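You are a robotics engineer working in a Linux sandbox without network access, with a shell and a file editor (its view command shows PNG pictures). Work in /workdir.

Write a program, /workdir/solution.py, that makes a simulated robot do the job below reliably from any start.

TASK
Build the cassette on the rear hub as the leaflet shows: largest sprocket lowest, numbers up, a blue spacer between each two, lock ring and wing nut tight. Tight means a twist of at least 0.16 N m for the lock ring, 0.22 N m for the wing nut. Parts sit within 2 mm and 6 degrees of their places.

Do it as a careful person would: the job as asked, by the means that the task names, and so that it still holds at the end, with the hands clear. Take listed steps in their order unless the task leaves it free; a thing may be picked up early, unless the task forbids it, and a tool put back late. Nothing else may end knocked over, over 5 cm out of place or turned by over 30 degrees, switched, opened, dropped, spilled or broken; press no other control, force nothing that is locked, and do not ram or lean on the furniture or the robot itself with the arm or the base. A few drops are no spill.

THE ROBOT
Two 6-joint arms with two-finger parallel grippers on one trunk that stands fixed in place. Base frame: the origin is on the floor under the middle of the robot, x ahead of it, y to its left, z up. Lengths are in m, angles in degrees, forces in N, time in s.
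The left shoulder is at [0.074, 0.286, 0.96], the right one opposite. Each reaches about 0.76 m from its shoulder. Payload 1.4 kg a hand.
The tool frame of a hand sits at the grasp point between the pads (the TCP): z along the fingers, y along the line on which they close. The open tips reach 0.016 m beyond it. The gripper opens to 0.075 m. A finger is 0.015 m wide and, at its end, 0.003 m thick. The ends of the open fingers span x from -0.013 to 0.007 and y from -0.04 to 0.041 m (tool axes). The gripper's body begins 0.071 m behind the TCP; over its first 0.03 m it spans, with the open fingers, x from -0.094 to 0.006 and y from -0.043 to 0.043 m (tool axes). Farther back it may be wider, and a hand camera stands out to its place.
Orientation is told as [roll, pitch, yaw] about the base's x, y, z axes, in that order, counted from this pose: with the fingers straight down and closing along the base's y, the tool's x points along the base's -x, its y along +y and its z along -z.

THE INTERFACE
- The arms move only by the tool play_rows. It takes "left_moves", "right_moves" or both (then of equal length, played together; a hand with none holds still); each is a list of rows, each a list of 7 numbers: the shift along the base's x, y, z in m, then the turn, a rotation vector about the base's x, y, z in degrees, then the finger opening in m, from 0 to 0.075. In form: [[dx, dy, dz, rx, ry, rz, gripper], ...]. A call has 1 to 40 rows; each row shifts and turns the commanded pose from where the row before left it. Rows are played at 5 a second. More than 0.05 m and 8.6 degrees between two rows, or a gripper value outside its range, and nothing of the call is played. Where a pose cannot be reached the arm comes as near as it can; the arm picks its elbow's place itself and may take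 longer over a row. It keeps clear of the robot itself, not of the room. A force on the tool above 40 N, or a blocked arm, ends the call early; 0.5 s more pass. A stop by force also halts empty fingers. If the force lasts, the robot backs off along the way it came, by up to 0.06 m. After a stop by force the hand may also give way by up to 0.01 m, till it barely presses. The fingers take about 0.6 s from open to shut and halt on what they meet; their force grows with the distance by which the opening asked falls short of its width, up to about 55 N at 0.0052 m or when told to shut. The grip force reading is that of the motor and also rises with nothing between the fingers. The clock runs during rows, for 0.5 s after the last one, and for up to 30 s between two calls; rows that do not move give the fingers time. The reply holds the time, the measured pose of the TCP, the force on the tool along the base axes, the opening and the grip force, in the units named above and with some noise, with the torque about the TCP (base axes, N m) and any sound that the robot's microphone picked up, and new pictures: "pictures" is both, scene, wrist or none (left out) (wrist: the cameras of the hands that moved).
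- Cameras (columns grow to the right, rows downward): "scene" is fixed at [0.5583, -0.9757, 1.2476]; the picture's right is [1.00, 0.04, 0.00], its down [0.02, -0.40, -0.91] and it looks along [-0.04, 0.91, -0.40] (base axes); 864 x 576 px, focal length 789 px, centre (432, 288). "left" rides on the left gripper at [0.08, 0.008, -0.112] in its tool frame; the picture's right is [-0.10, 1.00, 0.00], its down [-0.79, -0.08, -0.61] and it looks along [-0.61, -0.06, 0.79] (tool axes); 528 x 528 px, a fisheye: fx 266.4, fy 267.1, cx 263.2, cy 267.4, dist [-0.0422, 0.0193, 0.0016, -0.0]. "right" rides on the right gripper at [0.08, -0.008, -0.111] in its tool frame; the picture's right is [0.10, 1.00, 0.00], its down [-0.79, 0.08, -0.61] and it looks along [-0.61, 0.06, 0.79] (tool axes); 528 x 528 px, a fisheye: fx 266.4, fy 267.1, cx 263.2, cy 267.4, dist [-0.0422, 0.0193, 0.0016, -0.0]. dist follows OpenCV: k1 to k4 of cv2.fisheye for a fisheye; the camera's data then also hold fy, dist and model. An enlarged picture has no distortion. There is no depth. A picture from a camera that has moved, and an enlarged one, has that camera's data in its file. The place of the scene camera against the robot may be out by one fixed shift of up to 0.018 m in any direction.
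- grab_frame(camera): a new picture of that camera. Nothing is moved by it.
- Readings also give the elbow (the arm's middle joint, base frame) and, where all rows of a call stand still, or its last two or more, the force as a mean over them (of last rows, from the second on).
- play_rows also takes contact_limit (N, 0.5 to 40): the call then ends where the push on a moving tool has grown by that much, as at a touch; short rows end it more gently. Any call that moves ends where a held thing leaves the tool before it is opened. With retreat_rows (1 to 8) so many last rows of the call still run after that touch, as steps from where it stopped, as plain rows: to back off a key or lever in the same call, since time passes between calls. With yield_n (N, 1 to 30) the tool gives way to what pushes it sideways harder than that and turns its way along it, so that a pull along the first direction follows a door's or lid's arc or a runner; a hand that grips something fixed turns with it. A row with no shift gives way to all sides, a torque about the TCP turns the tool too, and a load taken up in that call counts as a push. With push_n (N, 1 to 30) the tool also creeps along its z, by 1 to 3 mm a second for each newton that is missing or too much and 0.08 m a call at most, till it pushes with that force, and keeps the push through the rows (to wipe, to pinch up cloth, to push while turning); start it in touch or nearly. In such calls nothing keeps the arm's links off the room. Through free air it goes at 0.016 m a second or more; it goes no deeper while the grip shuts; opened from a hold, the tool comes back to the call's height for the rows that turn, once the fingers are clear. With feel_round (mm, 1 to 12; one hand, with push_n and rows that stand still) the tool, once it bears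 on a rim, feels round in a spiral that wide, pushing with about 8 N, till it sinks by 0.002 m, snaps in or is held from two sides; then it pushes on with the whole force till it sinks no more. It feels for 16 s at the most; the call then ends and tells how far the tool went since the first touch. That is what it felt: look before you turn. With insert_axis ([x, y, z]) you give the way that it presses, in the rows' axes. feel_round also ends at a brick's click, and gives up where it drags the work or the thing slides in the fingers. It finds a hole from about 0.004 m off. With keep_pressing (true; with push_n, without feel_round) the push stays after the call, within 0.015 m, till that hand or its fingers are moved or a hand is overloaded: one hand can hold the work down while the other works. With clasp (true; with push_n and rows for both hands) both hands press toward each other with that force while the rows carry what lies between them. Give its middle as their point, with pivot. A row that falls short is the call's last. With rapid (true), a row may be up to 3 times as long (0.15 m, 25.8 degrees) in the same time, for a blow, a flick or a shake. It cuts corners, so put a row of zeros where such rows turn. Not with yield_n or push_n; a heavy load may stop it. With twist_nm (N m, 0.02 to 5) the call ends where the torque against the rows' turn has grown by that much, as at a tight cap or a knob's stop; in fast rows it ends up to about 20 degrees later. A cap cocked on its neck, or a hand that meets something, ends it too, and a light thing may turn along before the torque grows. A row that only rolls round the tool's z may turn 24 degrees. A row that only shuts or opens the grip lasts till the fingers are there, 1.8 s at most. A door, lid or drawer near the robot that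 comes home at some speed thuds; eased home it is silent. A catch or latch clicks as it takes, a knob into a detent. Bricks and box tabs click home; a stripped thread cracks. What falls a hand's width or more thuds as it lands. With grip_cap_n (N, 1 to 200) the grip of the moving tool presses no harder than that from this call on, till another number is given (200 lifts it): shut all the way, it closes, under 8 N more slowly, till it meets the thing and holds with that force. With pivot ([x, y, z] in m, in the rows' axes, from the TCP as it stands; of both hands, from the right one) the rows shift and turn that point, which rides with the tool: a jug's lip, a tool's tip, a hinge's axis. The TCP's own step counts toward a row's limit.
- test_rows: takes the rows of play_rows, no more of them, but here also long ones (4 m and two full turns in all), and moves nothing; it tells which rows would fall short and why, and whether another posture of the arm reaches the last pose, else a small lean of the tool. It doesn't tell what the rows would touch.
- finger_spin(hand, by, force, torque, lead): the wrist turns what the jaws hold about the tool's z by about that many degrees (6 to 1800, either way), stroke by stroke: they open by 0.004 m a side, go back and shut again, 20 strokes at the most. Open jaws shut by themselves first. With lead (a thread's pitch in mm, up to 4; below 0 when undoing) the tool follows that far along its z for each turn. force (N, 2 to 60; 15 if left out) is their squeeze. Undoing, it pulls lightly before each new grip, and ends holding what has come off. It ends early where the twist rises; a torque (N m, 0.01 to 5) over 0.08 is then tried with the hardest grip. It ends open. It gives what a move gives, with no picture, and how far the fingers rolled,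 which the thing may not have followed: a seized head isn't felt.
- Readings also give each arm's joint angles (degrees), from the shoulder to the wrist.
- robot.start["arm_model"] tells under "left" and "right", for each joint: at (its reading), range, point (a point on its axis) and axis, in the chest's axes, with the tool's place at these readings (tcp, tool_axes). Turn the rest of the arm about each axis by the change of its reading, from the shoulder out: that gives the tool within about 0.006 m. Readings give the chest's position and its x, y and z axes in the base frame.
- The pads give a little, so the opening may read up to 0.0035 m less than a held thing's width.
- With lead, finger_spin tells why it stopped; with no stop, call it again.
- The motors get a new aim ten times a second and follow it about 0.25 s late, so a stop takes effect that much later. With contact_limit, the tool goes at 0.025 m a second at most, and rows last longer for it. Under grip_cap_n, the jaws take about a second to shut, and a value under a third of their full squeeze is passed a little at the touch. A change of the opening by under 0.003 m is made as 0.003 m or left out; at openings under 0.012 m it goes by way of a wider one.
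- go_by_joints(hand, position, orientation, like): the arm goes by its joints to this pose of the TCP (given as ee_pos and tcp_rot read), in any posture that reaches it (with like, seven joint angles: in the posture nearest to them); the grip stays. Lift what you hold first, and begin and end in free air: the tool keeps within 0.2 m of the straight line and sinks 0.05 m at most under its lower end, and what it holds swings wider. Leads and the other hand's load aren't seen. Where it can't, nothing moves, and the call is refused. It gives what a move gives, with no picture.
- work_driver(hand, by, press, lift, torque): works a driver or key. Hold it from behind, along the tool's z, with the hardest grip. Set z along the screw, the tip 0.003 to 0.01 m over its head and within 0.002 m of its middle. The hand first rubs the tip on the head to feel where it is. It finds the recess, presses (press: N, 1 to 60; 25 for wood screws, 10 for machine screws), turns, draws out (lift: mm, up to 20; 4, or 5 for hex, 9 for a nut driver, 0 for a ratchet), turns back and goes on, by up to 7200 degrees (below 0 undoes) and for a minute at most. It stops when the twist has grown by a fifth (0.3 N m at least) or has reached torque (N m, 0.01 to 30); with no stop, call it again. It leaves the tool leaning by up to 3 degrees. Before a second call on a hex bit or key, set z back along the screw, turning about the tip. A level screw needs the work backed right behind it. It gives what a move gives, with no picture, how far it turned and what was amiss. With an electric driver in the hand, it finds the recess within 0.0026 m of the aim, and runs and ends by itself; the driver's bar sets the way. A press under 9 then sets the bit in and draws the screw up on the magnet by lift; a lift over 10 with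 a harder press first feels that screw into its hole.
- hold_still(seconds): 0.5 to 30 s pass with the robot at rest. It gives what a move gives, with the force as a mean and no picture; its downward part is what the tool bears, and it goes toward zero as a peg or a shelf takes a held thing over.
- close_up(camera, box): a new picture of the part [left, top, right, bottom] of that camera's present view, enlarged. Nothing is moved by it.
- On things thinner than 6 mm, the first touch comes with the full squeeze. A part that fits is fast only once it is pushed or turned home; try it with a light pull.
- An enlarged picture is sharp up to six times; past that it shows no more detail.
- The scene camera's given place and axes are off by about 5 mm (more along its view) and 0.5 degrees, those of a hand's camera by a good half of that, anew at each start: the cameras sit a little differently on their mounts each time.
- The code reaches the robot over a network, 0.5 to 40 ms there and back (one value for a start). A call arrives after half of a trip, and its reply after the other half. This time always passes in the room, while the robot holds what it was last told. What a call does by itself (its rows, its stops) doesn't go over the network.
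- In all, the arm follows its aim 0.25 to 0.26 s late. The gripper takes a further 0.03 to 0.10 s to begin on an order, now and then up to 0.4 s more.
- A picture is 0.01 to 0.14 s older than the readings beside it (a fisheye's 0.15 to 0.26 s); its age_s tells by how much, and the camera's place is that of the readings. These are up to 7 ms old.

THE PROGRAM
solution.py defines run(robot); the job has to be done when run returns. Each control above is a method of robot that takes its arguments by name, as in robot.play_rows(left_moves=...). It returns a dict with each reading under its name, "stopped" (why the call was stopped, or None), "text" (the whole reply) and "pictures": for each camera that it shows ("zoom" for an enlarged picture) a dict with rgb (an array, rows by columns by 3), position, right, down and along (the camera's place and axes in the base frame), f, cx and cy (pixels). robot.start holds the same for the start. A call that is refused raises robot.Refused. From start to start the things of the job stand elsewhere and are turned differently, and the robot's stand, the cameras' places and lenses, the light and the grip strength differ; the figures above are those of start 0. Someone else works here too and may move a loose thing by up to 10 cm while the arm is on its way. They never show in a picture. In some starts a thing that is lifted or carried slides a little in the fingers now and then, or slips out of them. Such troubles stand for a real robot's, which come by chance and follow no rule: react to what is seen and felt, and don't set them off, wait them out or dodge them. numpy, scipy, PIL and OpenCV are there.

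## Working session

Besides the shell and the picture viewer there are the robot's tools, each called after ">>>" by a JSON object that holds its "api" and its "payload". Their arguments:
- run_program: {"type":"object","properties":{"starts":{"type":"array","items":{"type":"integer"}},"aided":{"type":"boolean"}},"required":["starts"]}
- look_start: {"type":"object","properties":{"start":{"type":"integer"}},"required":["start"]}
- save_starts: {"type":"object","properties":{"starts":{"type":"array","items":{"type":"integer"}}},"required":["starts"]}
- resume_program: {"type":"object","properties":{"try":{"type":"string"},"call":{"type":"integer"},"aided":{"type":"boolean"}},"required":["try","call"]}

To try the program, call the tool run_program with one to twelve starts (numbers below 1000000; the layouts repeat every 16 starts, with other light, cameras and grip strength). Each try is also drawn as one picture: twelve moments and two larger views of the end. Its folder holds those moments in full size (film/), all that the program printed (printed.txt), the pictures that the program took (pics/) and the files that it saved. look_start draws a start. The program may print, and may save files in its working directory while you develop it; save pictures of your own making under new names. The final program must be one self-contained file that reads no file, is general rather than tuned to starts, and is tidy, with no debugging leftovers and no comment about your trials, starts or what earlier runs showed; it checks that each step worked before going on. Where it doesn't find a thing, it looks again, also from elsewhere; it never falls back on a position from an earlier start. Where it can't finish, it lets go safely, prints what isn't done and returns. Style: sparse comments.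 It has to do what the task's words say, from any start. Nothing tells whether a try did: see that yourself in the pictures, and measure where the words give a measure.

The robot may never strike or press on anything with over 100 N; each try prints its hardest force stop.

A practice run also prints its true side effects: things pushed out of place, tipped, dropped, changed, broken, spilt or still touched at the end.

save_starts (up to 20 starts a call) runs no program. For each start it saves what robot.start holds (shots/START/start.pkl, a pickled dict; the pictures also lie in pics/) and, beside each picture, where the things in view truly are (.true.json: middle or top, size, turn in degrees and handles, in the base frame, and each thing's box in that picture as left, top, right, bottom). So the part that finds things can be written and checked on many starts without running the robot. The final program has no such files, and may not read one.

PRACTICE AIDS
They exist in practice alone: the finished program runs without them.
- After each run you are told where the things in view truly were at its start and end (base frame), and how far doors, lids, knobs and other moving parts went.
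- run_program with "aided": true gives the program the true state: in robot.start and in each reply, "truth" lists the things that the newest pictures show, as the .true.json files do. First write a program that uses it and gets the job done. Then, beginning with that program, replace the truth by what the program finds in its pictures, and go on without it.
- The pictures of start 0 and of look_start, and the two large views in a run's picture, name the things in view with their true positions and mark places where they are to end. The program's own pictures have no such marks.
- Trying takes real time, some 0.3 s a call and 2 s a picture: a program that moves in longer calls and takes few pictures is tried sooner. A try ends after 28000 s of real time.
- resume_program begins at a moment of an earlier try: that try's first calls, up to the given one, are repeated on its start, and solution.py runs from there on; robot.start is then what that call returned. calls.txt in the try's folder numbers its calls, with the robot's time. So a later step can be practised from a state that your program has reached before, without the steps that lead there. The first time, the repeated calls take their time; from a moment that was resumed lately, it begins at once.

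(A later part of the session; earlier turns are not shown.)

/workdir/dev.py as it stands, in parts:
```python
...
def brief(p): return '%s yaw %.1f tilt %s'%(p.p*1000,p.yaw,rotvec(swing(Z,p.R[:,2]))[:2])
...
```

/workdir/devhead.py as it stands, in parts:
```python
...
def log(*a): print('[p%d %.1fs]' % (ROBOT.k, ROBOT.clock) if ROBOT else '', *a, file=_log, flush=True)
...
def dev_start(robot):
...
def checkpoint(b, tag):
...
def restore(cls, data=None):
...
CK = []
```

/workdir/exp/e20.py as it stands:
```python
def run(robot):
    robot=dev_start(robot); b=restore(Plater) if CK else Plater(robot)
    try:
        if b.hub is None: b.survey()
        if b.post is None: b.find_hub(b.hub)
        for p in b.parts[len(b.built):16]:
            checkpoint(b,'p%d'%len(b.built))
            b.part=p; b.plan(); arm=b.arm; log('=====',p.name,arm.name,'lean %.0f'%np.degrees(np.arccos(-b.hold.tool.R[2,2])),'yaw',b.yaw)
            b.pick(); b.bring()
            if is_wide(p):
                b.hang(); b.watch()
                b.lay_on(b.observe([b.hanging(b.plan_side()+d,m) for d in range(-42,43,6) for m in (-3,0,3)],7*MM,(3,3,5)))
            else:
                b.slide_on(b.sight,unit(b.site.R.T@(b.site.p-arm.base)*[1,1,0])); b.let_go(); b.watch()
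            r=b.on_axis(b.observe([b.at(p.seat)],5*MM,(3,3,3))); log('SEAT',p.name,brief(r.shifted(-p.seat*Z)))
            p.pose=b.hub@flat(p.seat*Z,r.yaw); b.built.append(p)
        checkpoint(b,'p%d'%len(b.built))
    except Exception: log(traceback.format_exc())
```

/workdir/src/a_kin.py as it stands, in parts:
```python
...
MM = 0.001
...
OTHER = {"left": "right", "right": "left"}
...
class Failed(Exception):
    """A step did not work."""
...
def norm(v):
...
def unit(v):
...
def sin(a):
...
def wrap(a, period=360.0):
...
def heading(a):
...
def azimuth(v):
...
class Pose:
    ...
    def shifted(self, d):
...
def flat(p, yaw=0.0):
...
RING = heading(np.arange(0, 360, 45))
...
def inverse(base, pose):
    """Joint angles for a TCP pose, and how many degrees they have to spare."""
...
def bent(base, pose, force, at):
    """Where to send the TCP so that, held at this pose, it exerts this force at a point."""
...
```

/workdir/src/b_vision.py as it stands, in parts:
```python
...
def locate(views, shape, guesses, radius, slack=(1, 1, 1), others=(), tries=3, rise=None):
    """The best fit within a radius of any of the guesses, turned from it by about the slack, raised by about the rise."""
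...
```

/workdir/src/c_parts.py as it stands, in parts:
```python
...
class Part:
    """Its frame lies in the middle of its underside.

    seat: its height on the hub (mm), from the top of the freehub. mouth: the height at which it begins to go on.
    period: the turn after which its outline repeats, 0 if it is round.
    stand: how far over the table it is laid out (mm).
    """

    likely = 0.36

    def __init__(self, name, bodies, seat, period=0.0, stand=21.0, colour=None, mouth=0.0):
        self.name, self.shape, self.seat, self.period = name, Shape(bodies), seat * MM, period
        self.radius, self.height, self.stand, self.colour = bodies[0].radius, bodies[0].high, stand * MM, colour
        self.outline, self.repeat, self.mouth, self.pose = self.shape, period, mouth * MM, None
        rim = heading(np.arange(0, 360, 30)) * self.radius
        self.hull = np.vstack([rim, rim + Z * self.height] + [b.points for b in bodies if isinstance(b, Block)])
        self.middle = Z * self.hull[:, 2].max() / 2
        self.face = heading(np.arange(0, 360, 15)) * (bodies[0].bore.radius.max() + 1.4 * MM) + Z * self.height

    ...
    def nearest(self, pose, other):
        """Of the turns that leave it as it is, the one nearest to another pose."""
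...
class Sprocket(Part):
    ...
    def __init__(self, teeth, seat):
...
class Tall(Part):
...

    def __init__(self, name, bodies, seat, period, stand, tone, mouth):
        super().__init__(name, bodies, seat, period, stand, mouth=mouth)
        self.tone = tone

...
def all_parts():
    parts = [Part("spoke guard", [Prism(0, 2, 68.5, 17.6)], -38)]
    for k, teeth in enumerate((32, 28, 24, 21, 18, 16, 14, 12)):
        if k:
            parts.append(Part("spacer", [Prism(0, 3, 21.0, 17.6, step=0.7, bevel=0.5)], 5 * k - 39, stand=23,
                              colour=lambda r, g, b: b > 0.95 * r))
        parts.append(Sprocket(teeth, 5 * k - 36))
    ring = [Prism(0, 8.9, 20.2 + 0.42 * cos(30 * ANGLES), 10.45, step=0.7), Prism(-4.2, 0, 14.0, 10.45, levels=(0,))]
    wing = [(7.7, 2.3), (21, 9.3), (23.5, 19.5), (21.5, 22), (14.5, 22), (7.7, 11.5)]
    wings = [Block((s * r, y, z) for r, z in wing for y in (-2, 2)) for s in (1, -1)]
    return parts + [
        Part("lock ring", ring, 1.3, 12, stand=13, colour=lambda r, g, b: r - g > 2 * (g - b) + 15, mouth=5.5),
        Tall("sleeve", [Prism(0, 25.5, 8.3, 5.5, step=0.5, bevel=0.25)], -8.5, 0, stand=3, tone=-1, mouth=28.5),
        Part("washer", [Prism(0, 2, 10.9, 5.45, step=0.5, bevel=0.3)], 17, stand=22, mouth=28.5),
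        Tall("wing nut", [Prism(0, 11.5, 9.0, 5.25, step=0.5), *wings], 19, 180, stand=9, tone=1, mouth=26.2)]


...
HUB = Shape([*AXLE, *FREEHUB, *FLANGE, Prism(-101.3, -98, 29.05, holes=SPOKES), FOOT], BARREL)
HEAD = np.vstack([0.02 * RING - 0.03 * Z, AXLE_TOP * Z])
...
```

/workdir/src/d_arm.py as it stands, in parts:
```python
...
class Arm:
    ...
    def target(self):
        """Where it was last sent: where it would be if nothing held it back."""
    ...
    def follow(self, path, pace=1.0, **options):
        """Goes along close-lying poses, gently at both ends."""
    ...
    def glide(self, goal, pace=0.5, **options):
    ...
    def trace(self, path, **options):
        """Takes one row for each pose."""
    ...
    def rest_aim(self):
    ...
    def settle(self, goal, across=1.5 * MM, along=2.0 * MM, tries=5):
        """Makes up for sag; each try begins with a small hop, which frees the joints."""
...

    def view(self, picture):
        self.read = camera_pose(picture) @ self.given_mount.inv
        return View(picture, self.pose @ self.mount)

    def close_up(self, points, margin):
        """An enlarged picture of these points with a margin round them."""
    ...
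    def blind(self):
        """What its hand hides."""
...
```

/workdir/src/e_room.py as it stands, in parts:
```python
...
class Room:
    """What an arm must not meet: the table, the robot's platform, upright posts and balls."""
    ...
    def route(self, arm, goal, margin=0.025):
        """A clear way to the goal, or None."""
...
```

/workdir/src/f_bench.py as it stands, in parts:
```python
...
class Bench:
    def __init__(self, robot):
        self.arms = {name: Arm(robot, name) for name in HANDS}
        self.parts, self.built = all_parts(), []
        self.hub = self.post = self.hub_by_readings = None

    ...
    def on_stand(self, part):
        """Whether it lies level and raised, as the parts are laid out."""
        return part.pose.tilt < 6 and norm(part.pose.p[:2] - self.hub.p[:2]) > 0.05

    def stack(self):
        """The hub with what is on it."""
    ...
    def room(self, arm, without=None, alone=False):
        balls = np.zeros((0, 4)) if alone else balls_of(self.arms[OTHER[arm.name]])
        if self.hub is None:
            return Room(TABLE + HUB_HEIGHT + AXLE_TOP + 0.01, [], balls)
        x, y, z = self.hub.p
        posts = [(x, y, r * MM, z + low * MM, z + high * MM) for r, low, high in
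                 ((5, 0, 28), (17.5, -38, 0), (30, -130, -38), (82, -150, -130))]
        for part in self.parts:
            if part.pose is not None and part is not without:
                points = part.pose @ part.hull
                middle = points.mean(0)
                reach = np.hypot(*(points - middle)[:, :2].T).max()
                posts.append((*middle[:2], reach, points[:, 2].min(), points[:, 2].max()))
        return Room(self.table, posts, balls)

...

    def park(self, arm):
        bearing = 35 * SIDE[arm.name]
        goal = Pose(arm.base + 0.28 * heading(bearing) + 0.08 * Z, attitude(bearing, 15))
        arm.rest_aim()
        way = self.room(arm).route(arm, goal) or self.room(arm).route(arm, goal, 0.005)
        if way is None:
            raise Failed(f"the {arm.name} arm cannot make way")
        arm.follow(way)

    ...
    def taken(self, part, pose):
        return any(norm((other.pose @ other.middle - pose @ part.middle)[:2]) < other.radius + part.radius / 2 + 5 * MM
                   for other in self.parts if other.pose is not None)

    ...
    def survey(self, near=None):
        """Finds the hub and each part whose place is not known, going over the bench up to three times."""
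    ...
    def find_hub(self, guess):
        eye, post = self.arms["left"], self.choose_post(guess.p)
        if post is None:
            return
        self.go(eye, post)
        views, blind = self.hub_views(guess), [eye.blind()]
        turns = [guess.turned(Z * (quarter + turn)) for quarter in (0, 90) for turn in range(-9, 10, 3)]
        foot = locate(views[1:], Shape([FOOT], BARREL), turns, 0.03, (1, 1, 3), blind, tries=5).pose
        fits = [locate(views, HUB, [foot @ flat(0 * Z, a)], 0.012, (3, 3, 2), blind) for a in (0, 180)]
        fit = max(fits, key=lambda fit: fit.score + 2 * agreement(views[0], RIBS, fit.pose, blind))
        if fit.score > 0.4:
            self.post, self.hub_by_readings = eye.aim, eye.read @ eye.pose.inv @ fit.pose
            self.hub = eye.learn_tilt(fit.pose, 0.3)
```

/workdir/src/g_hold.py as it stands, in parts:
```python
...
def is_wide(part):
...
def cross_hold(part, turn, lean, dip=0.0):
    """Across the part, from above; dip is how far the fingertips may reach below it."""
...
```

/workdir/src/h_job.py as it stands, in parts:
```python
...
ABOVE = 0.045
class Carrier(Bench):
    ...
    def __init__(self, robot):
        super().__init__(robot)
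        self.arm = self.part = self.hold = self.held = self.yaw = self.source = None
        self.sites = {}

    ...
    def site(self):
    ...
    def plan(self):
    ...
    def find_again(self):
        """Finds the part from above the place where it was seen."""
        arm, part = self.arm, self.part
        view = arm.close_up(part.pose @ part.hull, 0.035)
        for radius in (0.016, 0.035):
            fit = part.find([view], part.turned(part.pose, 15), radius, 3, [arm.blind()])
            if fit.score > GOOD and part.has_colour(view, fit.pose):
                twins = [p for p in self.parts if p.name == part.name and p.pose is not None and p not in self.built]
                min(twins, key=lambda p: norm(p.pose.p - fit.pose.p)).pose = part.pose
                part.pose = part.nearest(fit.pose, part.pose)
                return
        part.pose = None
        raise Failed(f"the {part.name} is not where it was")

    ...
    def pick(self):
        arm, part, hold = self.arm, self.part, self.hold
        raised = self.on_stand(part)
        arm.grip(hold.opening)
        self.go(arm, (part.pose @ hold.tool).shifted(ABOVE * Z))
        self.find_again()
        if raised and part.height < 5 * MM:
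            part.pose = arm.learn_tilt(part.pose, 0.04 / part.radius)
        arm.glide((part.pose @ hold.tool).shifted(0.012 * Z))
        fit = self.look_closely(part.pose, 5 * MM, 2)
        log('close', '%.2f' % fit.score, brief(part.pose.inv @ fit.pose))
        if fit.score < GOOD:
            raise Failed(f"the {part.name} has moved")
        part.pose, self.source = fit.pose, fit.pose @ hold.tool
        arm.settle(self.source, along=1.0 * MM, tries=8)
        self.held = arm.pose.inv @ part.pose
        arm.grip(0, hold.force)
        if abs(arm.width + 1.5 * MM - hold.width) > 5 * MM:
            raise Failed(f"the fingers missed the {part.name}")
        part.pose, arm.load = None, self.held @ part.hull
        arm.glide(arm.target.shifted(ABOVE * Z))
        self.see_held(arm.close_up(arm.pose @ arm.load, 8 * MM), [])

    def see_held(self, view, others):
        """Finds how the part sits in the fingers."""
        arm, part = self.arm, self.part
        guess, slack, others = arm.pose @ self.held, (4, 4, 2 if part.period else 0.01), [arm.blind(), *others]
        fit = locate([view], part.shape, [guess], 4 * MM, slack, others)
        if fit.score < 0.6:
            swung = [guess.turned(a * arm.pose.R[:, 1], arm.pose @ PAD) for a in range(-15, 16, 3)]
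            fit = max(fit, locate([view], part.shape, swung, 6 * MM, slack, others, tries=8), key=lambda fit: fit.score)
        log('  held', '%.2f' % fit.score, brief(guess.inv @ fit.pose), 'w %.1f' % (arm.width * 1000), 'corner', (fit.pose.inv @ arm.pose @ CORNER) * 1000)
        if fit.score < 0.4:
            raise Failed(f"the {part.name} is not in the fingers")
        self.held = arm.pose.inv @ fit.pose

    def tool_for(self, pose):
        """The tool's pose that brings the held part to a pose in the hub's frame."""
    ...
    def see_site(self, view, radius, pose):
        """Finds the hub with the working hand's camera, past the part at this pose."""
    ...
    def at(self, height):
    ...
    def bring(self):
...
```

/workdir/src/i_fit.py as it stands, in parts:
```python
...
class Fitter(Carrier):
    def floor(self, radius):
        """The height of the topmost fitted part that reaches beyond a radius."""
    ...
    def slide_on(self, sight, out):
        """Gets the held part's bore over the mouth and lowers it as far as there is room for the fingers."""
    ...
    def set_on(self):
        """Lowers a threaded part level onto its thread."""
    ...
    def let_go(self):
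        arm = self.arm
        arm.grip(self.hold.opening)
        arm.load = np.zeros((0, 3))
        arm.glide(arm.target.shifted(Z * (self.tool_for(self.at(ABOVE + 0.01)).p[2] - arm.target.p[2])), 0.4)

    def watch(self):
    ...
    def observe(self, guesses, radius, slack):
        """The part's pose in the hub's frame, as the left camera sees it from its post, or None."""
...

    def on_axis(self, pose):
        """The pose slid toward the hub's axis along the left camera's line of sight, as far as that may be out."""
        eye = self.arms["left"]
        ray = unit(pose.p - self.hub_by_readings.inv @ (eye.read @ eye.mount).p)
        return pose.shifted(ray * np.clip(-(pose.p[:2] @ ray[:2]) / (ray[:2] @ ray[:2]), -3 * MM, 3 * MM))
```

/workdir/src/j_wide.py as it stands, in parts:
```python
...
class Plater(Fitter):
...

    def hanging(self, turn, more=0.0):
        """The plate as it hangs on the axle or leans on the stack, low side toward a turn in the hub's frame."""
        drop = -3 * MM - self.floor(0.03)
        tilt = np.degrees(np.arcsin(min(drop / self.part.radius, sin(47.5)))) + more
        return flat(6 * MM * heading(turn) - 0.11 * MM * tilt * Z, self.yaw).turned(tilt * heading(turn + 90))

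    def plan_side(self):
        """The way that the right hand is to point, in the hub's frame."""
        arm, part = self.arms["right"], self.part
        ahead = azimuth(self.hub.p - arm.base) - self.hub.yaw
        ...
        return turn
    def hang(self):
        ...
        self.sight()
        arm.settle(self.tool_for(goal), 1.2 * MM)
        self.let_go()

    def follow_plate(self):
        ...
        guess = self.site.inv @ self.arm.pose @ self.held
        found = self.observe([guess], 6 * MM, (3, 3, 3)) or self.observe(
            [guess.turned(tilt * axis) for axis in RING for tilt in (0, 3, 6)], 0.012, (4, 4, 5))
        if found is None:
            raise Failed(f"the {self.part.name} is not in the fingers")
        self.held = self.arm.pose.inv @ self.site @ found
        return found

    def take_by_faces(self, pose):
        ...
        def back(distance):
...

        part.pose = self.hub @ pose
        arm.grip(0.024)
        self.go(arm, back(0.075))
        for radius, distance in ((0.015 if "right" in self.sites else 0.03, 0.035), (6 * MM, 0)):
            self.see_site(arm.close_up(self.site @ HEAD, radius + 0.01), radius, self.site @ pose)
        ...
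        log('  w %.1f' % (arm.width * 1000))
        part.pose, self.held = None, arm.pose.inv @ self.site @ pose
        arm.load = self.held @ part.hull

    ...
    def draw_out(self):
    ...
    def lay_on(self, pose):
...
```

```bash
cd /workdir && cat > /tmp/ed.py <<'E'
def sub(p,a,b):
    p='/workdir/src/'+p; s=open(p).read(); assert s.count(a)==1,(p,a,s.count(a)); open(p,'w').write(s.replace(a,b))
def span(p,a,z,b):
    p='/workdir/src/'+p; s=open(p).read(); i=s.index(a); j=s.index(z,i) if z else len(s); open(p,'w').write(s[:i]+b+s[j:])
E
cat > /tmp/f.py <<'E'
exec(open('/tmp/ed.py').read())
sub('c_parts.py','''        self.outline, self.repeat, self.mouth, self.pose = self.shape, period, mouth * MM, None
''','''        self.outline, self.repeat, self.mouth, self.thread = self.shape, period, mouth * MM, thread
        self.pose, self.disturbed = None, False
''')
sub('c_parts.py','colour=None, mouth=0.0):','colour=None, mouth=0.0, thread=None):')
sub('c_parts.py','''    stand: how far over the table it is laid out (mm).
''','''    stand: how far over the table it is laid out (mm). thread: its pitch, and the twist at which it is tight.
''')
sub('c_parts.py','''stand, tone, mouth):
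        super().__init__(name, bodies, seat, period, stand, mouth=mouth)''','''stand, tone, mouth, thread=None):
        super().__init__(name, bodies, seat, period, stand, mouth=mouth, thread=thread)''')
sub('c_parts.py','''colour=lambda r, g, b: r - g > 2 * (g - b) + 15, mouth=5.5),''','''colour=lambda r, g, b: r - g > 2 * (g - b) + 15, mouth=5.5,
             thread=(1.05 * MM, 0.16)),''')
sub('c_parts.py','''tone=1, mouth=26.2)]''','''tone=1, mouth=26.2,
             thread=(1.5 * MM, 0.22))]''')

sub('f_bench.py','''        return part.pose.tilt < 6 and norm(part.pose.p[:2] - self.hub.p[:2]) > 0.05
''','''        return part.pose.tilt < 6 and not part.disturbed
''')
sub('f_bench.py','''        self.parts, self.built = all_parts(), []
''','''        self.parts, self.built, self.stands = all_parts(), [], []
''')
sub('f_bench.py','''        posts = [(x, y, r * MM, z + low * MM, z + high * MM) for r, low, high in
                 ((5, 0, 28), (17.5, -38, 0), (30, -130, -38), (82, -150, -130))]
''','''        posts = self.stands + [(x, y, r * MM, z + low * MM, z + high * MM) for r, low, high in
                               ((5, 0, 28), (17.5, -38, 0), (30, -130, -38), (82, -150, -130))]
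''')
sub('f_bench.py','''        return any(norm((other.pose @ other.middle - pose @ part.middle)[:2]) < other.radius + part.radius / 2 + 5 * MM
                   for other in self.parts if other.pose is not None)''','''        return any(norm((other.pose @ other.middle - pose @ part.middle)[:2]) < other.radius + part.radius / 2 + 5 * MM
                   for other in self.parts if other.pose is not None and other not in self.built)''')
sub('f_bench.py','''        fits = [locate(views, HUB, [foot @ flat(0 * Z, a)], 0.012, (3, 3, 2), blind) for a in (0, 180)]
''','''        fits = [locate(views, HUB, [foot @ flat(0 * Z, a)], 0.008, (3, 3, 2), blind) for a in (0, 180)]
''')

sub('h_job.py','''        part.pose = None
        raise Failed(f"the {part.name} is not where it was")''','''        self.last_seen, part.pose, part.disturbed = part.pose.p, None, True
        raise Failed(f"the {part.name} is not where it was")''')
sub('h_job.py','''self.yaw = self.source = None''','''self.yaw = self.source = self.last_seen = None''')
span('h_job.py','''        arm.settle(self.source, along=1.0 * MM, tries=8)''','''    def see_held''','''        if raised or part.height > 5 * MM:
            arm.settle(self.source, along=1.0 * MM, tries=8)
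        else:
            arm.settle(self.source.shifted(3 * MM * Z), along=1.0 * MM)
            arm.glide(bent(arm.base, self.source, -2.5 * Z, self.source.p), 0.06)
        self.held = arm.pose.inv @ part.pose
        arm.grip(0, hold.force)
        if abs(arm.width + 1.5 * MM - hold.width) > 5 * MM:
            raise Failed(f"the fingers missed the {part.name}")
        if raised and part.height < 5 * MM:
            self.stands.append((*part.pose.p[:2], part.radius, 0, part.pose.p[2]))
        self.last_seen, part.pose, part.disturbed, arm.load = part.pose.p, None, True, self.held @ part.hull
        arm.glide(self.source.shifted(ABOVE * Z))
        self.see_held(arm.close_up(arm.pose @ arm.load, 8 * MM), [])

    def put_down(self, tool):
        """Lets the held part down where the tool has this pose."""
        arm = self.arm
        self.go(arm, tool.shifted(ABOVE * Z))
        arm.settle(tool.shifted(4 * MM * Z))
        arm.glide(tool.shifted(-MM * Z), 0.1)
        self.part.pose = arm.pose @ self.held
        arm.release(self.hold.opening)
        arm.glide(tool.shifted(ABOVE * Z))

''')
sub('d_arm.py','''    def view(self, picture):''','''    def release(self, opening):
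        self.grip(opening)
        self.load = np.zeros((0, 3))

    def view(self, picture):''')
sub('i_fit.py','''        arm.grip(self.hold.opening)
        arm.load = np.zeros((0, 3))
''','''        arm.release(self.hold.opening)
''')
sub('j_wide.py','''        arm.grip(self.hold.opening)
        arm.load = np.zeros((0, 3))
''','''        arm.release(self.hold.opening)
''')
span('j_wide.py','    def hanging(','    def plan_side','''    def hanging(self, turn, tilt=None):
        """The plate as it hangs on the axle or leans on the stack, low side toward a turn in the hub's frame."""
        tilt = tilt or np.degrees(np.arcsin(min((-3 * MM - self.floor(0.03)) / self.part.radius, sin(47.5))))
        return flat(6 * MM * heading(turn) - 0.13 * MM * tilt * Z, self.yaw).turned(tilt * heading(turn + 90))

''')
sub('j_wide.py','''        found = self.observe([guess], 6 * MM, (3, 3, 3)) or self.observe(
            [guess.turned(tilt * axis) for axis in RING for tilt in (0, 3, 6)], 0.012, (4, 4, 5))
''','''        found = self.observe([guess], 6 * MM, (4, 4, 3)) or self.observe(
            [guess.turned(tilt * axis) for axis in RING for tilt in (0, 3, 6, 9)], 0.012, (4, 4, 5))
''')
sub('j_wide.py','''        part.pose = self.hub @ pose
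        arm.grip(0.024)
        self.go(arm, back(0.075))
''','''        arm.grip(0.024)
        self.go(arm, back(0.075), self.hub @ pose @ part.hull)
''')
sub('j_wide.py','''        part.pose, self.held = None, arm.pose.inv @ self.site @ pose
''','''        self.held = arm.pose.inv @ self.site @ pose
''')
span('f_bench.py','''        for part in self.parts:
            if part.pose is not None and part is not without:''','''    def park''','''        for points in [p.pose @ p.hull for p in self.parts if p.pose is not None and p is not without] + self.loose:
            middle = points.mean(0)
            posts.append((*middle[:2], np.hypot(*(points - middle)[:, :2].T).max(), points[:, 2].min(), points[:, 2].max()))
        return Room(self.table, posts, balls)

    def go(self, arm, goal):
        """Moves through free air; the other arm makes way if it has to."""
        arm.rest_aim()
        way = self.room(arm).route(arm, goal)
        if way is None:
            self.park(self.arms[OTHER[arm.name]])
            way = self.room(arm).route(arm, goal) or self.room(arm).route(arm, goal, 0.008)
        if way is None:
            raise Failed(f"the {arm.name} arm has no clear way")
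        arm.follow(way)

''')
sub('j_wide.py','''        self.go(arm, back(0.075), self.hub @ pose @ part.hull)
''','''        self.loose = [self.hub @ pose @ part.hull]
        self.go(arm, back(0.075))
        self.loose = []
''')
sub('f_bench.py','''self.built, self.stands = all_parts(), [], []''','''self.built, self.stands, self.loose = all_parts(), [], [], []''')
E
python3 - < /tmp/f.py
cat > src/k_screw.py <<'E'


# ---------------------------------------------------------------- threads

class Screwer(Plater):
    def plan_strokes(self):
        """The arm and lean for the longest strokes, and how the hand points at their ends, in the hub's frame."""
        part, best = self.part, (0,)
        for arm, lean in itertools.product(self.arms.values(), range(10, 61, 5)):
            ahead, tool, half = azimuth(self.hub.p - arm.base) - self.hub.yaw, cross_hold(part, 0, lean).tool, 0
            while half < 95 and inverse(arm.base, self.hub @ flat(part.seat * Z, ahead + half + 5) @ tool)[1] > 5:
                half += 5
            gain = 2 * half if part.period < 180 else 90 * ((2 * half - 5) // 90) + half / 5
            if gain > 30:
                best = max(best, (gain - lean / 2 + 30, arm, lean, ahead + half, ahead - half), key=lambda b: b[0])
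        if not best[0]:
            raise Failed(f"no arm can turn the {part.name}")
        return best[1:]

    def see_on_thread(self, pose, radius):
        """Looks between the open fingers at the part on its thread; gives its pose in the hub's frame."""
        arm, part = self.arm, self.part
        view = arm.close_up(self.site @ np.vstack([HEAD, pose @ part.hull]), radius)
        self.see_site(view, radius, self.site @ pose)
        guesses = [self.site @ turn for turn in part.turned(pose, 10)]
        fit = locate([view], part.shape, guesses, 3 * MM, (2, 2, 5), [arm.blind(), (self.stack(), self.site)])
        found = self.on_axis(self.site.inv @ part.nearest(fit.pose, self.site @ pose), self.site.inv @ view.pose.p)
        log('  thread', '%.2f' % fit.score, brief(found))
        if fit.score < 0.4 or not self.is_on_thread(found):
            raise Failed(f"the {part.name} is not on its thread")
        return flat(found.p[2] * Z, found.yaw)

    def is_on_thread(self, pose):
        return norm(pose.p[:2]) < 1.8 * MM and pose.tilt < 5 and pose.p[2] < self.part.mouth + 1.2 * MM

    def twist(self, pose, angle, rate, limit):
        """Turns the gripped part clockwise; gives how far the fingers went, and whether the twist stopped them."""
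        arm, before = self.arm, self.arm.read
        path = [self.site @ flat(pose.p - a / 360 * self.part.thread[0] * Z, pose.yaw - a) @ self.hold.tool
                for a in np.linspace(0, angle, int(angle / rate) + 2)[1:]]
        free = arm.trace(path, twist_nm=limit)
        turned = -wrap((flat(0 * Z) @ Pose(R=arm.read.R @ before.R.T)).yaw + angle / 2) + angle / 2
        log('  twist', '%.0f of %.0f' % (turned, angle), arm.stopped, arm.force, arm.torque, 'w %.1f' % (arm.width * 1000))
        return turned, not free

    def screw(self, pose):
        """Runs the part down its thread stroke by stroke and tightens it; gives its pose in the hub's frame."""
        part, (pitch, tight) = self.part, self.part.thread
        self.arm, lean, first, last = self.plan_strokes()
        arm, opening, stops, pointing = self.arm, 2 * part.shape.radius + 0.016, 0, None
        log('STROKES', arm.name, lean, first - last)

        def tool(turn, grip=0):
            return self.site @ flat(pose.p, turn - grip) @ cross_hold(part, grip, lean).tool

        arm.grip(opening)
        self.loose = [self.hub @ pose @ part.hull]
        self.go(arm, tool(first).shifted(0.03 * Z))
        self.loose = []
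        pose = self.see_on_thread(pose, 0.012 if arm.name in self.sites else 0.03)
        arm.glide(tool(first))
        for _ in range(45):
            start = first - (first - pose.yaw) % 90 if part.period == 180 else first
            if stops:
                start = start - 90 if start - 90 > last + 30 else start
            grip = int(round(start - pose.yaw)) % 360 if part.period == 180 else 0
            arm.follow([tool(turn, grip) for turn in np.linspace(pointing or first, start, 12)], 1.4)
            pose = self.see_on_thread(pose, 5 * MM)
            pose = pose if part.period == 180 else flat(pose.p, start)
            self.hold = cross_hold(part, grip, lean)
            arm.settle(self.site @ pose @ self.hold.tool, 1.3 * MM, 1.8 * MM, 3)
            arm.grip(0, 45 if stops else 22)
            angle = start - last
            turned, stopped = self.twist(pose, angle, 1.5, tight + 0.12) if stops else self.twist(pose, angle, 7, 0.15)
            arm.grip(opening)
            pointing, pose = start - turned, flat(pose.p - turned / 360 * pitch * Z, pose.yaw - turned)
            stops = stops + 1 if stopped else 0
            if stops > 2 and turned < 8 and pose.p[2] < part.seat + 1.2 * MM:
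                arm.glide(arm.target.shifted(ABOVE * Z))
                return pose
        raise Failed(f"the {part.name} does not get tight")
E
cat > src/m_build.py <<'E'


# ---------------------------------------------------------------- the job

class Builder(Screwer):
    def fetch(self):
        """Takes the part from where it lies and lets it go on the hub."""
        part = self.part
        self.plan()
        log('=====', part.name, self.arm.name, 'lean %.0f' % np.degrees(np.arccos(-self.hold.tool.R[2, 2])), 'yaw', self.yaw)
        self.pick()
        self.bring()
        if is_wide(part):
            self.hang()
        elif part.thread:
            self.set_on()
        else:
            self.slide_on(self.sight, unit(self.site.R.T @ (self.site.p - self.arm.base) * [1, 1, 0]))
        self.expected = self.hanging(self.plan_side()) if is_wide(part) else self.at(part.mouth if part.thread else part.seat)
        self.let_go()

    def inspect(self):
        """The part's pose in the hub's frame, or None if it is not on the hub."""
        part = self.part
        self.watch()
        side = self.plan_side() if is_wide(part) else 0
        searches = [([self.expected], 5 * MM)] if self.expected else []
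        if is_wide(part):
            searches.append(([self.hanging(side + d, tilt) for d in range(-45, 46, 9) for tilt in range(20, 51, 5)], 7 * MM))
        heights = np.linspace(part.seat, part.mouth, 5)
        searches.append(([self.at(z).turned(tilt * axis) for z in heights for tilt, axis in [(0, Z)] + [(10, a) for a in RING]], 8 * MM))
        for guesses, radius in searches:
            found = self.observe(guesses, radius, (4, 4, 5))
            if found and (part.thread or self.on_axis(found).p[2] > part.seat - 2 * MM):
                return found
        return None

    def advance(self):
        """Takes the next step with the part; tells whether it is in its place."""
        part = self.part
        if part.pose is not None:
            self.fetch()
        found = self.inspect()
        if found is None:
            log('NOT ON HUB')
            self.survey(self.last_seen)
            return False
        centred = self.on_axis(found)
        log('SEAT', part.name, brief(centred.shifted(-part.seat * Z)))
        if part.thread and self.is_on_thread(centred):
            centred = self.screw(flat(centred.p[2] * Z, centred.yaw))
        elif part.thread or abs(centred.p[2] - part.seat) > 1.2 * MM or centred.tilt > 3.5:
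            if is_wide(part):
                self.lay_on(found)
                self.expected = self.at(part.seat)
            else:
                part.pose = self.hub @ found
            return False
        part.pose = self.hub @ flat(part.seat * Z, centred.yaw)
        return True

    def free_hands(self):
        """Lets go of whatever is held, where that does no harm, and draws back."""
        arm = self.arm
        if arm is None:
            return
        arm.rest_aim()
        if len(arm.load) and self.hold.force > 100:
            self.draw_out()
        elif len(arm.load) and arm.width > self.hold.width - 8 * MM:
            arm.glide(arm.target.shifted(ABOVE * Z))
            self.put_down(self.source)
        else:
            arm.release(max(arm.opening, self.hold.opening))
            arm.glide(arm.target.shifted(ABOVE * Z))

    def mount(self, part):
        self.part, self.expected, failures = part, None, 0
        for _ in range(12):
            try:
                if self.advance():
                    self.built.append(part)
                    return
            except Failed as trouble:
                log('TROUBLE', trouble)
                failures += 1
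                if failures > 3:
                    raise
                self.free_hands()
        raise Failed(f"the {part.name} does not stay in its place")
E
cat > /tmp/f.py <<'E'
exec(open('/tmp/ed.py').read())
span('i_fit.py','    def on_axis',None,'''    def on_axis(self, pose, camera=None):
        """The pose slid toward the hub's axis along the line of sight, as far as that may be out."""
        eye = self.arms["left"]
        ray = unit(pose.p - (self.hub_by_readings.inv @ (eye.read @ eye.mount).p if camera is None else camera))
        return pose.shifted(ray * np.clip(-(pose.p[:2] @ ray[:2]) / (ray[:2] @ ray[:2]), -4 * MM, 4 * MM))
''')
sub('j_wide.py','''        arm.settle(self.tool_for(goal), 1.2 * MM)
        self.let_go()
''','''        arm.settle(self.tool_for(goal), 1.2 * MM)
''')
sub('j_wide.py','''        self.held = self.arm.pose.inv @ self.site @ found
        return found''','''        self.held = self.arm.pose.inv @ self.site @ found
        return found''')
E
python3 - < /tmp/f.py
cat > exp/e21.py <<'E'
def run(robot):
    robot=dev_start(robot); b=restore(Builder) if CK else Builder(robot)
    try:
        if b.hub is None: b.survey()
        for p in b.parts[len(b.built):UPTO]:
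            checkpoint(b,'p%d'%len(b.built))
            b.mount(p)
        checkpoint(b,'p%d'%len(b.built))
    except Exception: log(traceback.format_exc())
UPTO=20
E
./mk.sh exp/e21.py; cp /tmp/ed.py ed.py
```

```text
(no output)
```

>>> {"api": "run_program", "payload": {"starts": [0,2,6,7], "aided": true}}

```text
start 0: the program ran to its end; ended at 1603 s after 1340 calls; force stops 0; side effects: none; picture: runs/037_start0/film.png
truly, at the start (base frame, m): rear hub middle [0.544, 0.0, 0.829], turned -90.0 degrees; spoke guard middle [0.65, 0.346, 0.762], turned -88.0 degrees; thirty-two tooth sprocket middle [0.655, 0.186, 0.762], turned -88.0 degrees; spacer middle [0.535, -0.211, 0.764], turned -90.0 degrees; twenty-eight tooth sprocket middle [0.49, 0.346, 0.762], turned -88.0 degrees; spacer middle [0.535, -0.291, 0.764], turned -90.0 degrees; twenty-four tooth sprocket middle [0.489, 0.181, 0.762], turned -88.0 degrees; spacer middle [0.435, -0.126, 0.764], turned -90.0 degrees; twenty-one tooth sprocket middle [0.618, -0.137, 0.762], turned -90.0 degrees; spacer middle [0.46, -0.196, 0.764], turned -90.0 degrees; eighteen tooth sprocket middle [0.622, -0.367, 0.762], turned -90.0 degrees; spacer middle [0.468, -0.266, 0.764], turned -90.0 degrees; sixteen tooth sprocket middle [0.625, -0.255, 0.762], turned -90.0 degrees; spacer middle [0.455, -0.336, 0.764], turned -90.0 degrees; fourteen tooth sprocket middle [0.512, -0.127, 0.762], turned -90.0 degrees; spacer middle [0.388, -0.181, 0.764], turned -90.0 degrees
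truly, at the end (base frame, m): rear hub middle [0.544, 0.0, 0.829], turned -90.0 degrees; spoke guard middle [0.545, 0.0, 0.853], turned -103.0 degrees; thirty-two tooth sprocket middle [0.543, 0.001, 0.855], turned -50.0 degrees; twenty-eight tooth sprocket middle [0.544, 0.002, 0.86], turned -90.0 degrees; spacer middle [0.545, -0.001, 0.876], turned -61.0 degrees; twenty-four tooth sprocket middle [0.543, 0.001, 0.864], turned -50.0 degrees; spacer middle [0.544, -0.001, 0.862], turned -70.0 degrees; twenty-one tooth sprocket middle [0.543, 0.0, 0.869], turned -10.0 degrees; spacer middle [0.544, -0.001, 0.867], turned -79.0 degrees; eighteen tooth sprocket middle [0.543, 0.0, 0.874], turned -11.0 degrees; spacer middle [0.544, -0.001, 0.881], turned -74.0 degrees; sixteen tooth sprocket middle [0.544, 0.001, 0.878], turned -50.0 degrees; spacer middle [0.462, -0.336, 0.762], turned -99.0 degrees; fourteen tooth sprocket middle [0.544, 0.001, 0.883], turned -89.0 degrees; spacer middle [0.544, -0.001, 0.857], turned -79.0 degrees; twelve tooth sprocket middle [0.524, -0.374, 0.762], turned -90.0 degrees

start 2: the program ran to its end; ended at 1005 s after 772 calls; force stops 0; side effects: none; picture: runs/037_start2/film.png
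truly, at the start (base frame, m): rear hub middle [0.49, 0.2, 0.829], turned -90.0 degrees; spoke guard middle [0.584, 0.533, 0.762], turned -89.0 degrees; thirty-two tooth sprocket middle [0.587, 0.373, 0.762], turned -89.0 degrees; spacer middle [0.485, -0.011, 0.764], turned -90.0 degrees; twenty-eight tooth sprocket middle [0.425, 0.536, 0.762], turned -89.0 degrees; spacer middle [0.485, -0.091, 0.764], turned -90.0 degrees; twenty-four tooth sprocket middle [0.421, 0.37, 0.762], turned -89.0 degrees; spacer middle [0.385, 0.074, 0.764], turned -90.0 degrees; twenty-one tooth sprocket middle [0.568, 0.063, 0.762], turned -90.0 degrees; spacer middle [0.41, 0.004, 0.764], turned -90.0 degrees; eighteen tooth sprocket middle [0.572, -0.167, 0.762], turned -90.0 degrees; spacer middle [0.418, -0.066, 0.764], turned -90.0 degrees; sixteen tooth sprocket middle [0.575, -0.055, 0.762], turned -90.0 degrees; spacer middle [0.405, -0.136, 0.764], turned -90.0 degrees; fourteen tooth sprocket middle [0.462, 0.073, 0.762], turned -90.0 degrees; spacer middle [0.338, 0.019, 0.764], turned -90.0 degrees
truly, at the end (base frame, m): rear hub middle [0.49, 0.2, 0.829], turned -90.0 degrees; spoke guard middle [0.49, 0.2, 0.853], turned -108.0 degrees; thirty-two tooth sprocket middle [0.492, 0.2, 0.855], turned -170.0 degrees; spacer middle [0.475, -0.005, 0.764], turned -90.0 degrees; twenty-eight tooth sprocket middle [0.491, 0.201, 0.86], turned -130.0 degrees; spacer middle [0.49, 0.199, 0.881], turned -60.0 degrees; twenty-four tooth sprocket middle [0.491, 0.201, 0.864], turned -129.0 degrees; spacer middle [0.49, 0.199, 0.857], turned -72.0 degrees; twenty-one tooth sprocket middle [0.491, 0.201, 0.869], turned -130.0 degrees; spacer middle [0.49, 0.199, 0.872], turned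 -60.0 degrees; eighteen tooth sprocket middle [0.489, 0.201, 0.874], turned -51.0 degrees; spacer middle [0.49, 0.2, 0.876], turned -50.0 degrees; sixteen tooth sprocket middle [0.489, 0.201, 0.878], turned -50.0 degrees; spacer middle [0.49, 0.199, 0.867], turned -52.0 degrees; fourteen tooth sprocket middle [0.452, 0.078, 0.762], turned -90.0 degrees; spacer middle [0.491, 0.2, 0.862], turned -50.0 degrees

start 6: the program ran to its end; ended at 740 s after 606 calls; force stops 0; side effects: none; picture: runs/037_start6/film.png
truly, at the start (base frame, m): rear hub middle [0.575, 0.15, 0.829], turned 164.0 degrees; spoke guard middle [0.583, 0.476, 0.762], turned -95.0 degrees; thirty-two tooth sprocket middle [0.57, 0.316, 0.762], turned -95.0 degrees; spacer middle [0.557, -0.064, 0.764], turned -90.0 degrees; twenty-eight tooth sprocket middle [0.425, 0.494, 0.762], turned -95.0 degrees; spacer middle [0.558, -0.144, 0.764], turned -90.0 degrees; twenty-four tooth sprocket middle [0.404, 0.33, 0.762], turned -95.0 degrees; spacer middle [0.457, 0.02, 0.764], turned -90.0 degrees; twenty-one tooth sprocket middle [0.64, 0.01, 0.762], turned -90.0 degrees; spacer middle [0.482, -0.05, 0.764], turned -90.0 degrees; eighteen tooth sprocket middle [0.645, -0.22, 0.762], turned -90.0 degrees; spacer middle [0.49, -0.12, 0.764], turned -90.0 degrees; sixteen tooth sprocket middle [0.647, -0.108, 0.762], turned -90.0 degrees; spacer middle [0.478, -0.19, 0.764], turned -90.0 degrees; fourteen tooth sprocket middle [0.534, 0.019, 0.762], turned -90.0 degrees; spacer middle [0.41, -0.035, 0.764], turned -90.0 degrees
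truly, at the end (base frame, m): rear hub middle [0.575, 0.149, 0.829], turned 164.0 degrees; spoke guard middle [0.575, 0.149, 0.853], turned -119.0 degrees; thirty-two tooth sprocket middle [0.576, 0.152, 0.855], turned -115.0 degrees; spacer middle [0.557, -0.064, 0.764], turned -90.0 degrees; twenty-eight tooth sprocket middle [0.576, 0.151, 0.86], turned -116.0 degrees; spacer middle [0.558, -0.144, 0.764], turned -90.0 degrees; twenty-four tooth sprocket middle [0.576, 0.15, 0.864], turned -116.0 degrees; spacer middle [0.576, 0.149, 0.862], turned -78.0 degrees; twenty-one tooth sprocket middle [0.64, 0.01, 0.762], turned -90.0 degrees; spacer middle [0.482, -0.05, 0.764], turned -90.0 degrees; eighteen tooth sprocket middle [0.645, -0.22, 0.762], turned -90.0 degrees; spacer middle [0.576, 0.149, 0.867], turned -67.0 degrees; sixteen tooth sprocket middle [0.647, -0.108, 0.762], turned -90.0 degrees; spacer middle [0.478, -0.19, 0.764], turned -90.0 degrees; fourteen tooth sprocket middle [0.534, 0.019, 0.762], turned -90.0 degrees; spacer middle [0.576, 0.149, 0.857], turned -66.0 degrees

start 7: the program ran to its end; ended at 1185 s after 895 calls; force stops 0; side effects: cs cog is still touched; picture: runs/037_start7/film.png
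truly, at the start (base frame, m): rear hub middle [0.39, 0.15, 0.829], turned -90.0 degrees; spoke guard middle [0.429, 0.489, 0.762], turned -99.0 degrees; thirty-two tooth sprocket middle [0.406, 0.331, 0.762], turned -99.0 degrees; spacer middle [0.424, -0.062, 0.764], turned -92.0 degrees; twenty-eight tooth sprocket middle [0.272, 0.517, 0.762], turned -99.0 degrees; spacer middle [0.421, -0.142, 0.764], turned -92.0 degrees; twenty-four tooth sprocket middle [0.241, 0.355, 0.762], turned -99.0 degrees; spacer middle [0.327, 0.026, 0.764], turned -92.0 degrees; twenty-one tooth sprocket middle [0.509, 0.009, 0.762], turned -92.0 degrees; spacer middle [0.349, -0.045, 0.764], turned -92.0 degrees; eighteen tooth sprocket middle [0.506, -0.221, 0.762], turned -92.0 degrees; spacer middle [0.355, -0.115, 0.764], turned -92.0 degrees; sixteen tooth sprocket middle [0.512, -0.109, 0.762], turned -92.0 degrees; spacer middle [0.34, -0.184, 0.764], turned -92.0 degrees; fourteen tooth sprocket middle [0.403, 0.022, 0.762], turned -92.0 degrees; spacer middle [0.278, -0.027, 0.764], turned -92.0 degrees
truly, at the end (base frame, m): rear hub middle [0.512, 0.046, 0.809], turned -152.0 degrees; spoke guard middle [0.524, 0.024, 0.815], turned -159.0 degrees; thirty-two tooth sprocket middle [0.527, 0.023, 0.815], turned -152.0 degrees; spacer middle [0.424, -0.062, 0.764], turned -92.0 degrees; twenty-eight tooth sprocket middle [0.528, 0.018, 0.814], turned 169.0 degrees; spacer middle [0.421, -0.142, 0.764], turned -92.0 degrees; twenty-four tooth sprocket middle [0.53, 0.014, 0.819], turned -112.0 degrees; spacer middle [0.528, 0.016, 0.817], turned -148.0 degrees; twenty-one tooth sprocket middle [0.533, 0.011, 0.818], turned -151.0 degrees; spacer middle [0.535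, 0.003, 0.82], turned -148.0 degrees; eighteen tooth sprocket middle [0.534, 0.006, 0.821], turned -112.0 degrees; spacer middle [0.53, 0.012, 0.818], turned -149.0 degrees; sixteen tooth sprocket middle [0.394, 0.149, 0.94], turned -51.0 degrees; spacer middle [0.533, 0.008, 0.818], turned -145.0 degrees; fourteen tooth sprocket middle [0.404, 0.022, 0.762], turned -92.0 degrees; spacer middle [0.526, 0.02, 0.815], turned -147.0 degrees
```

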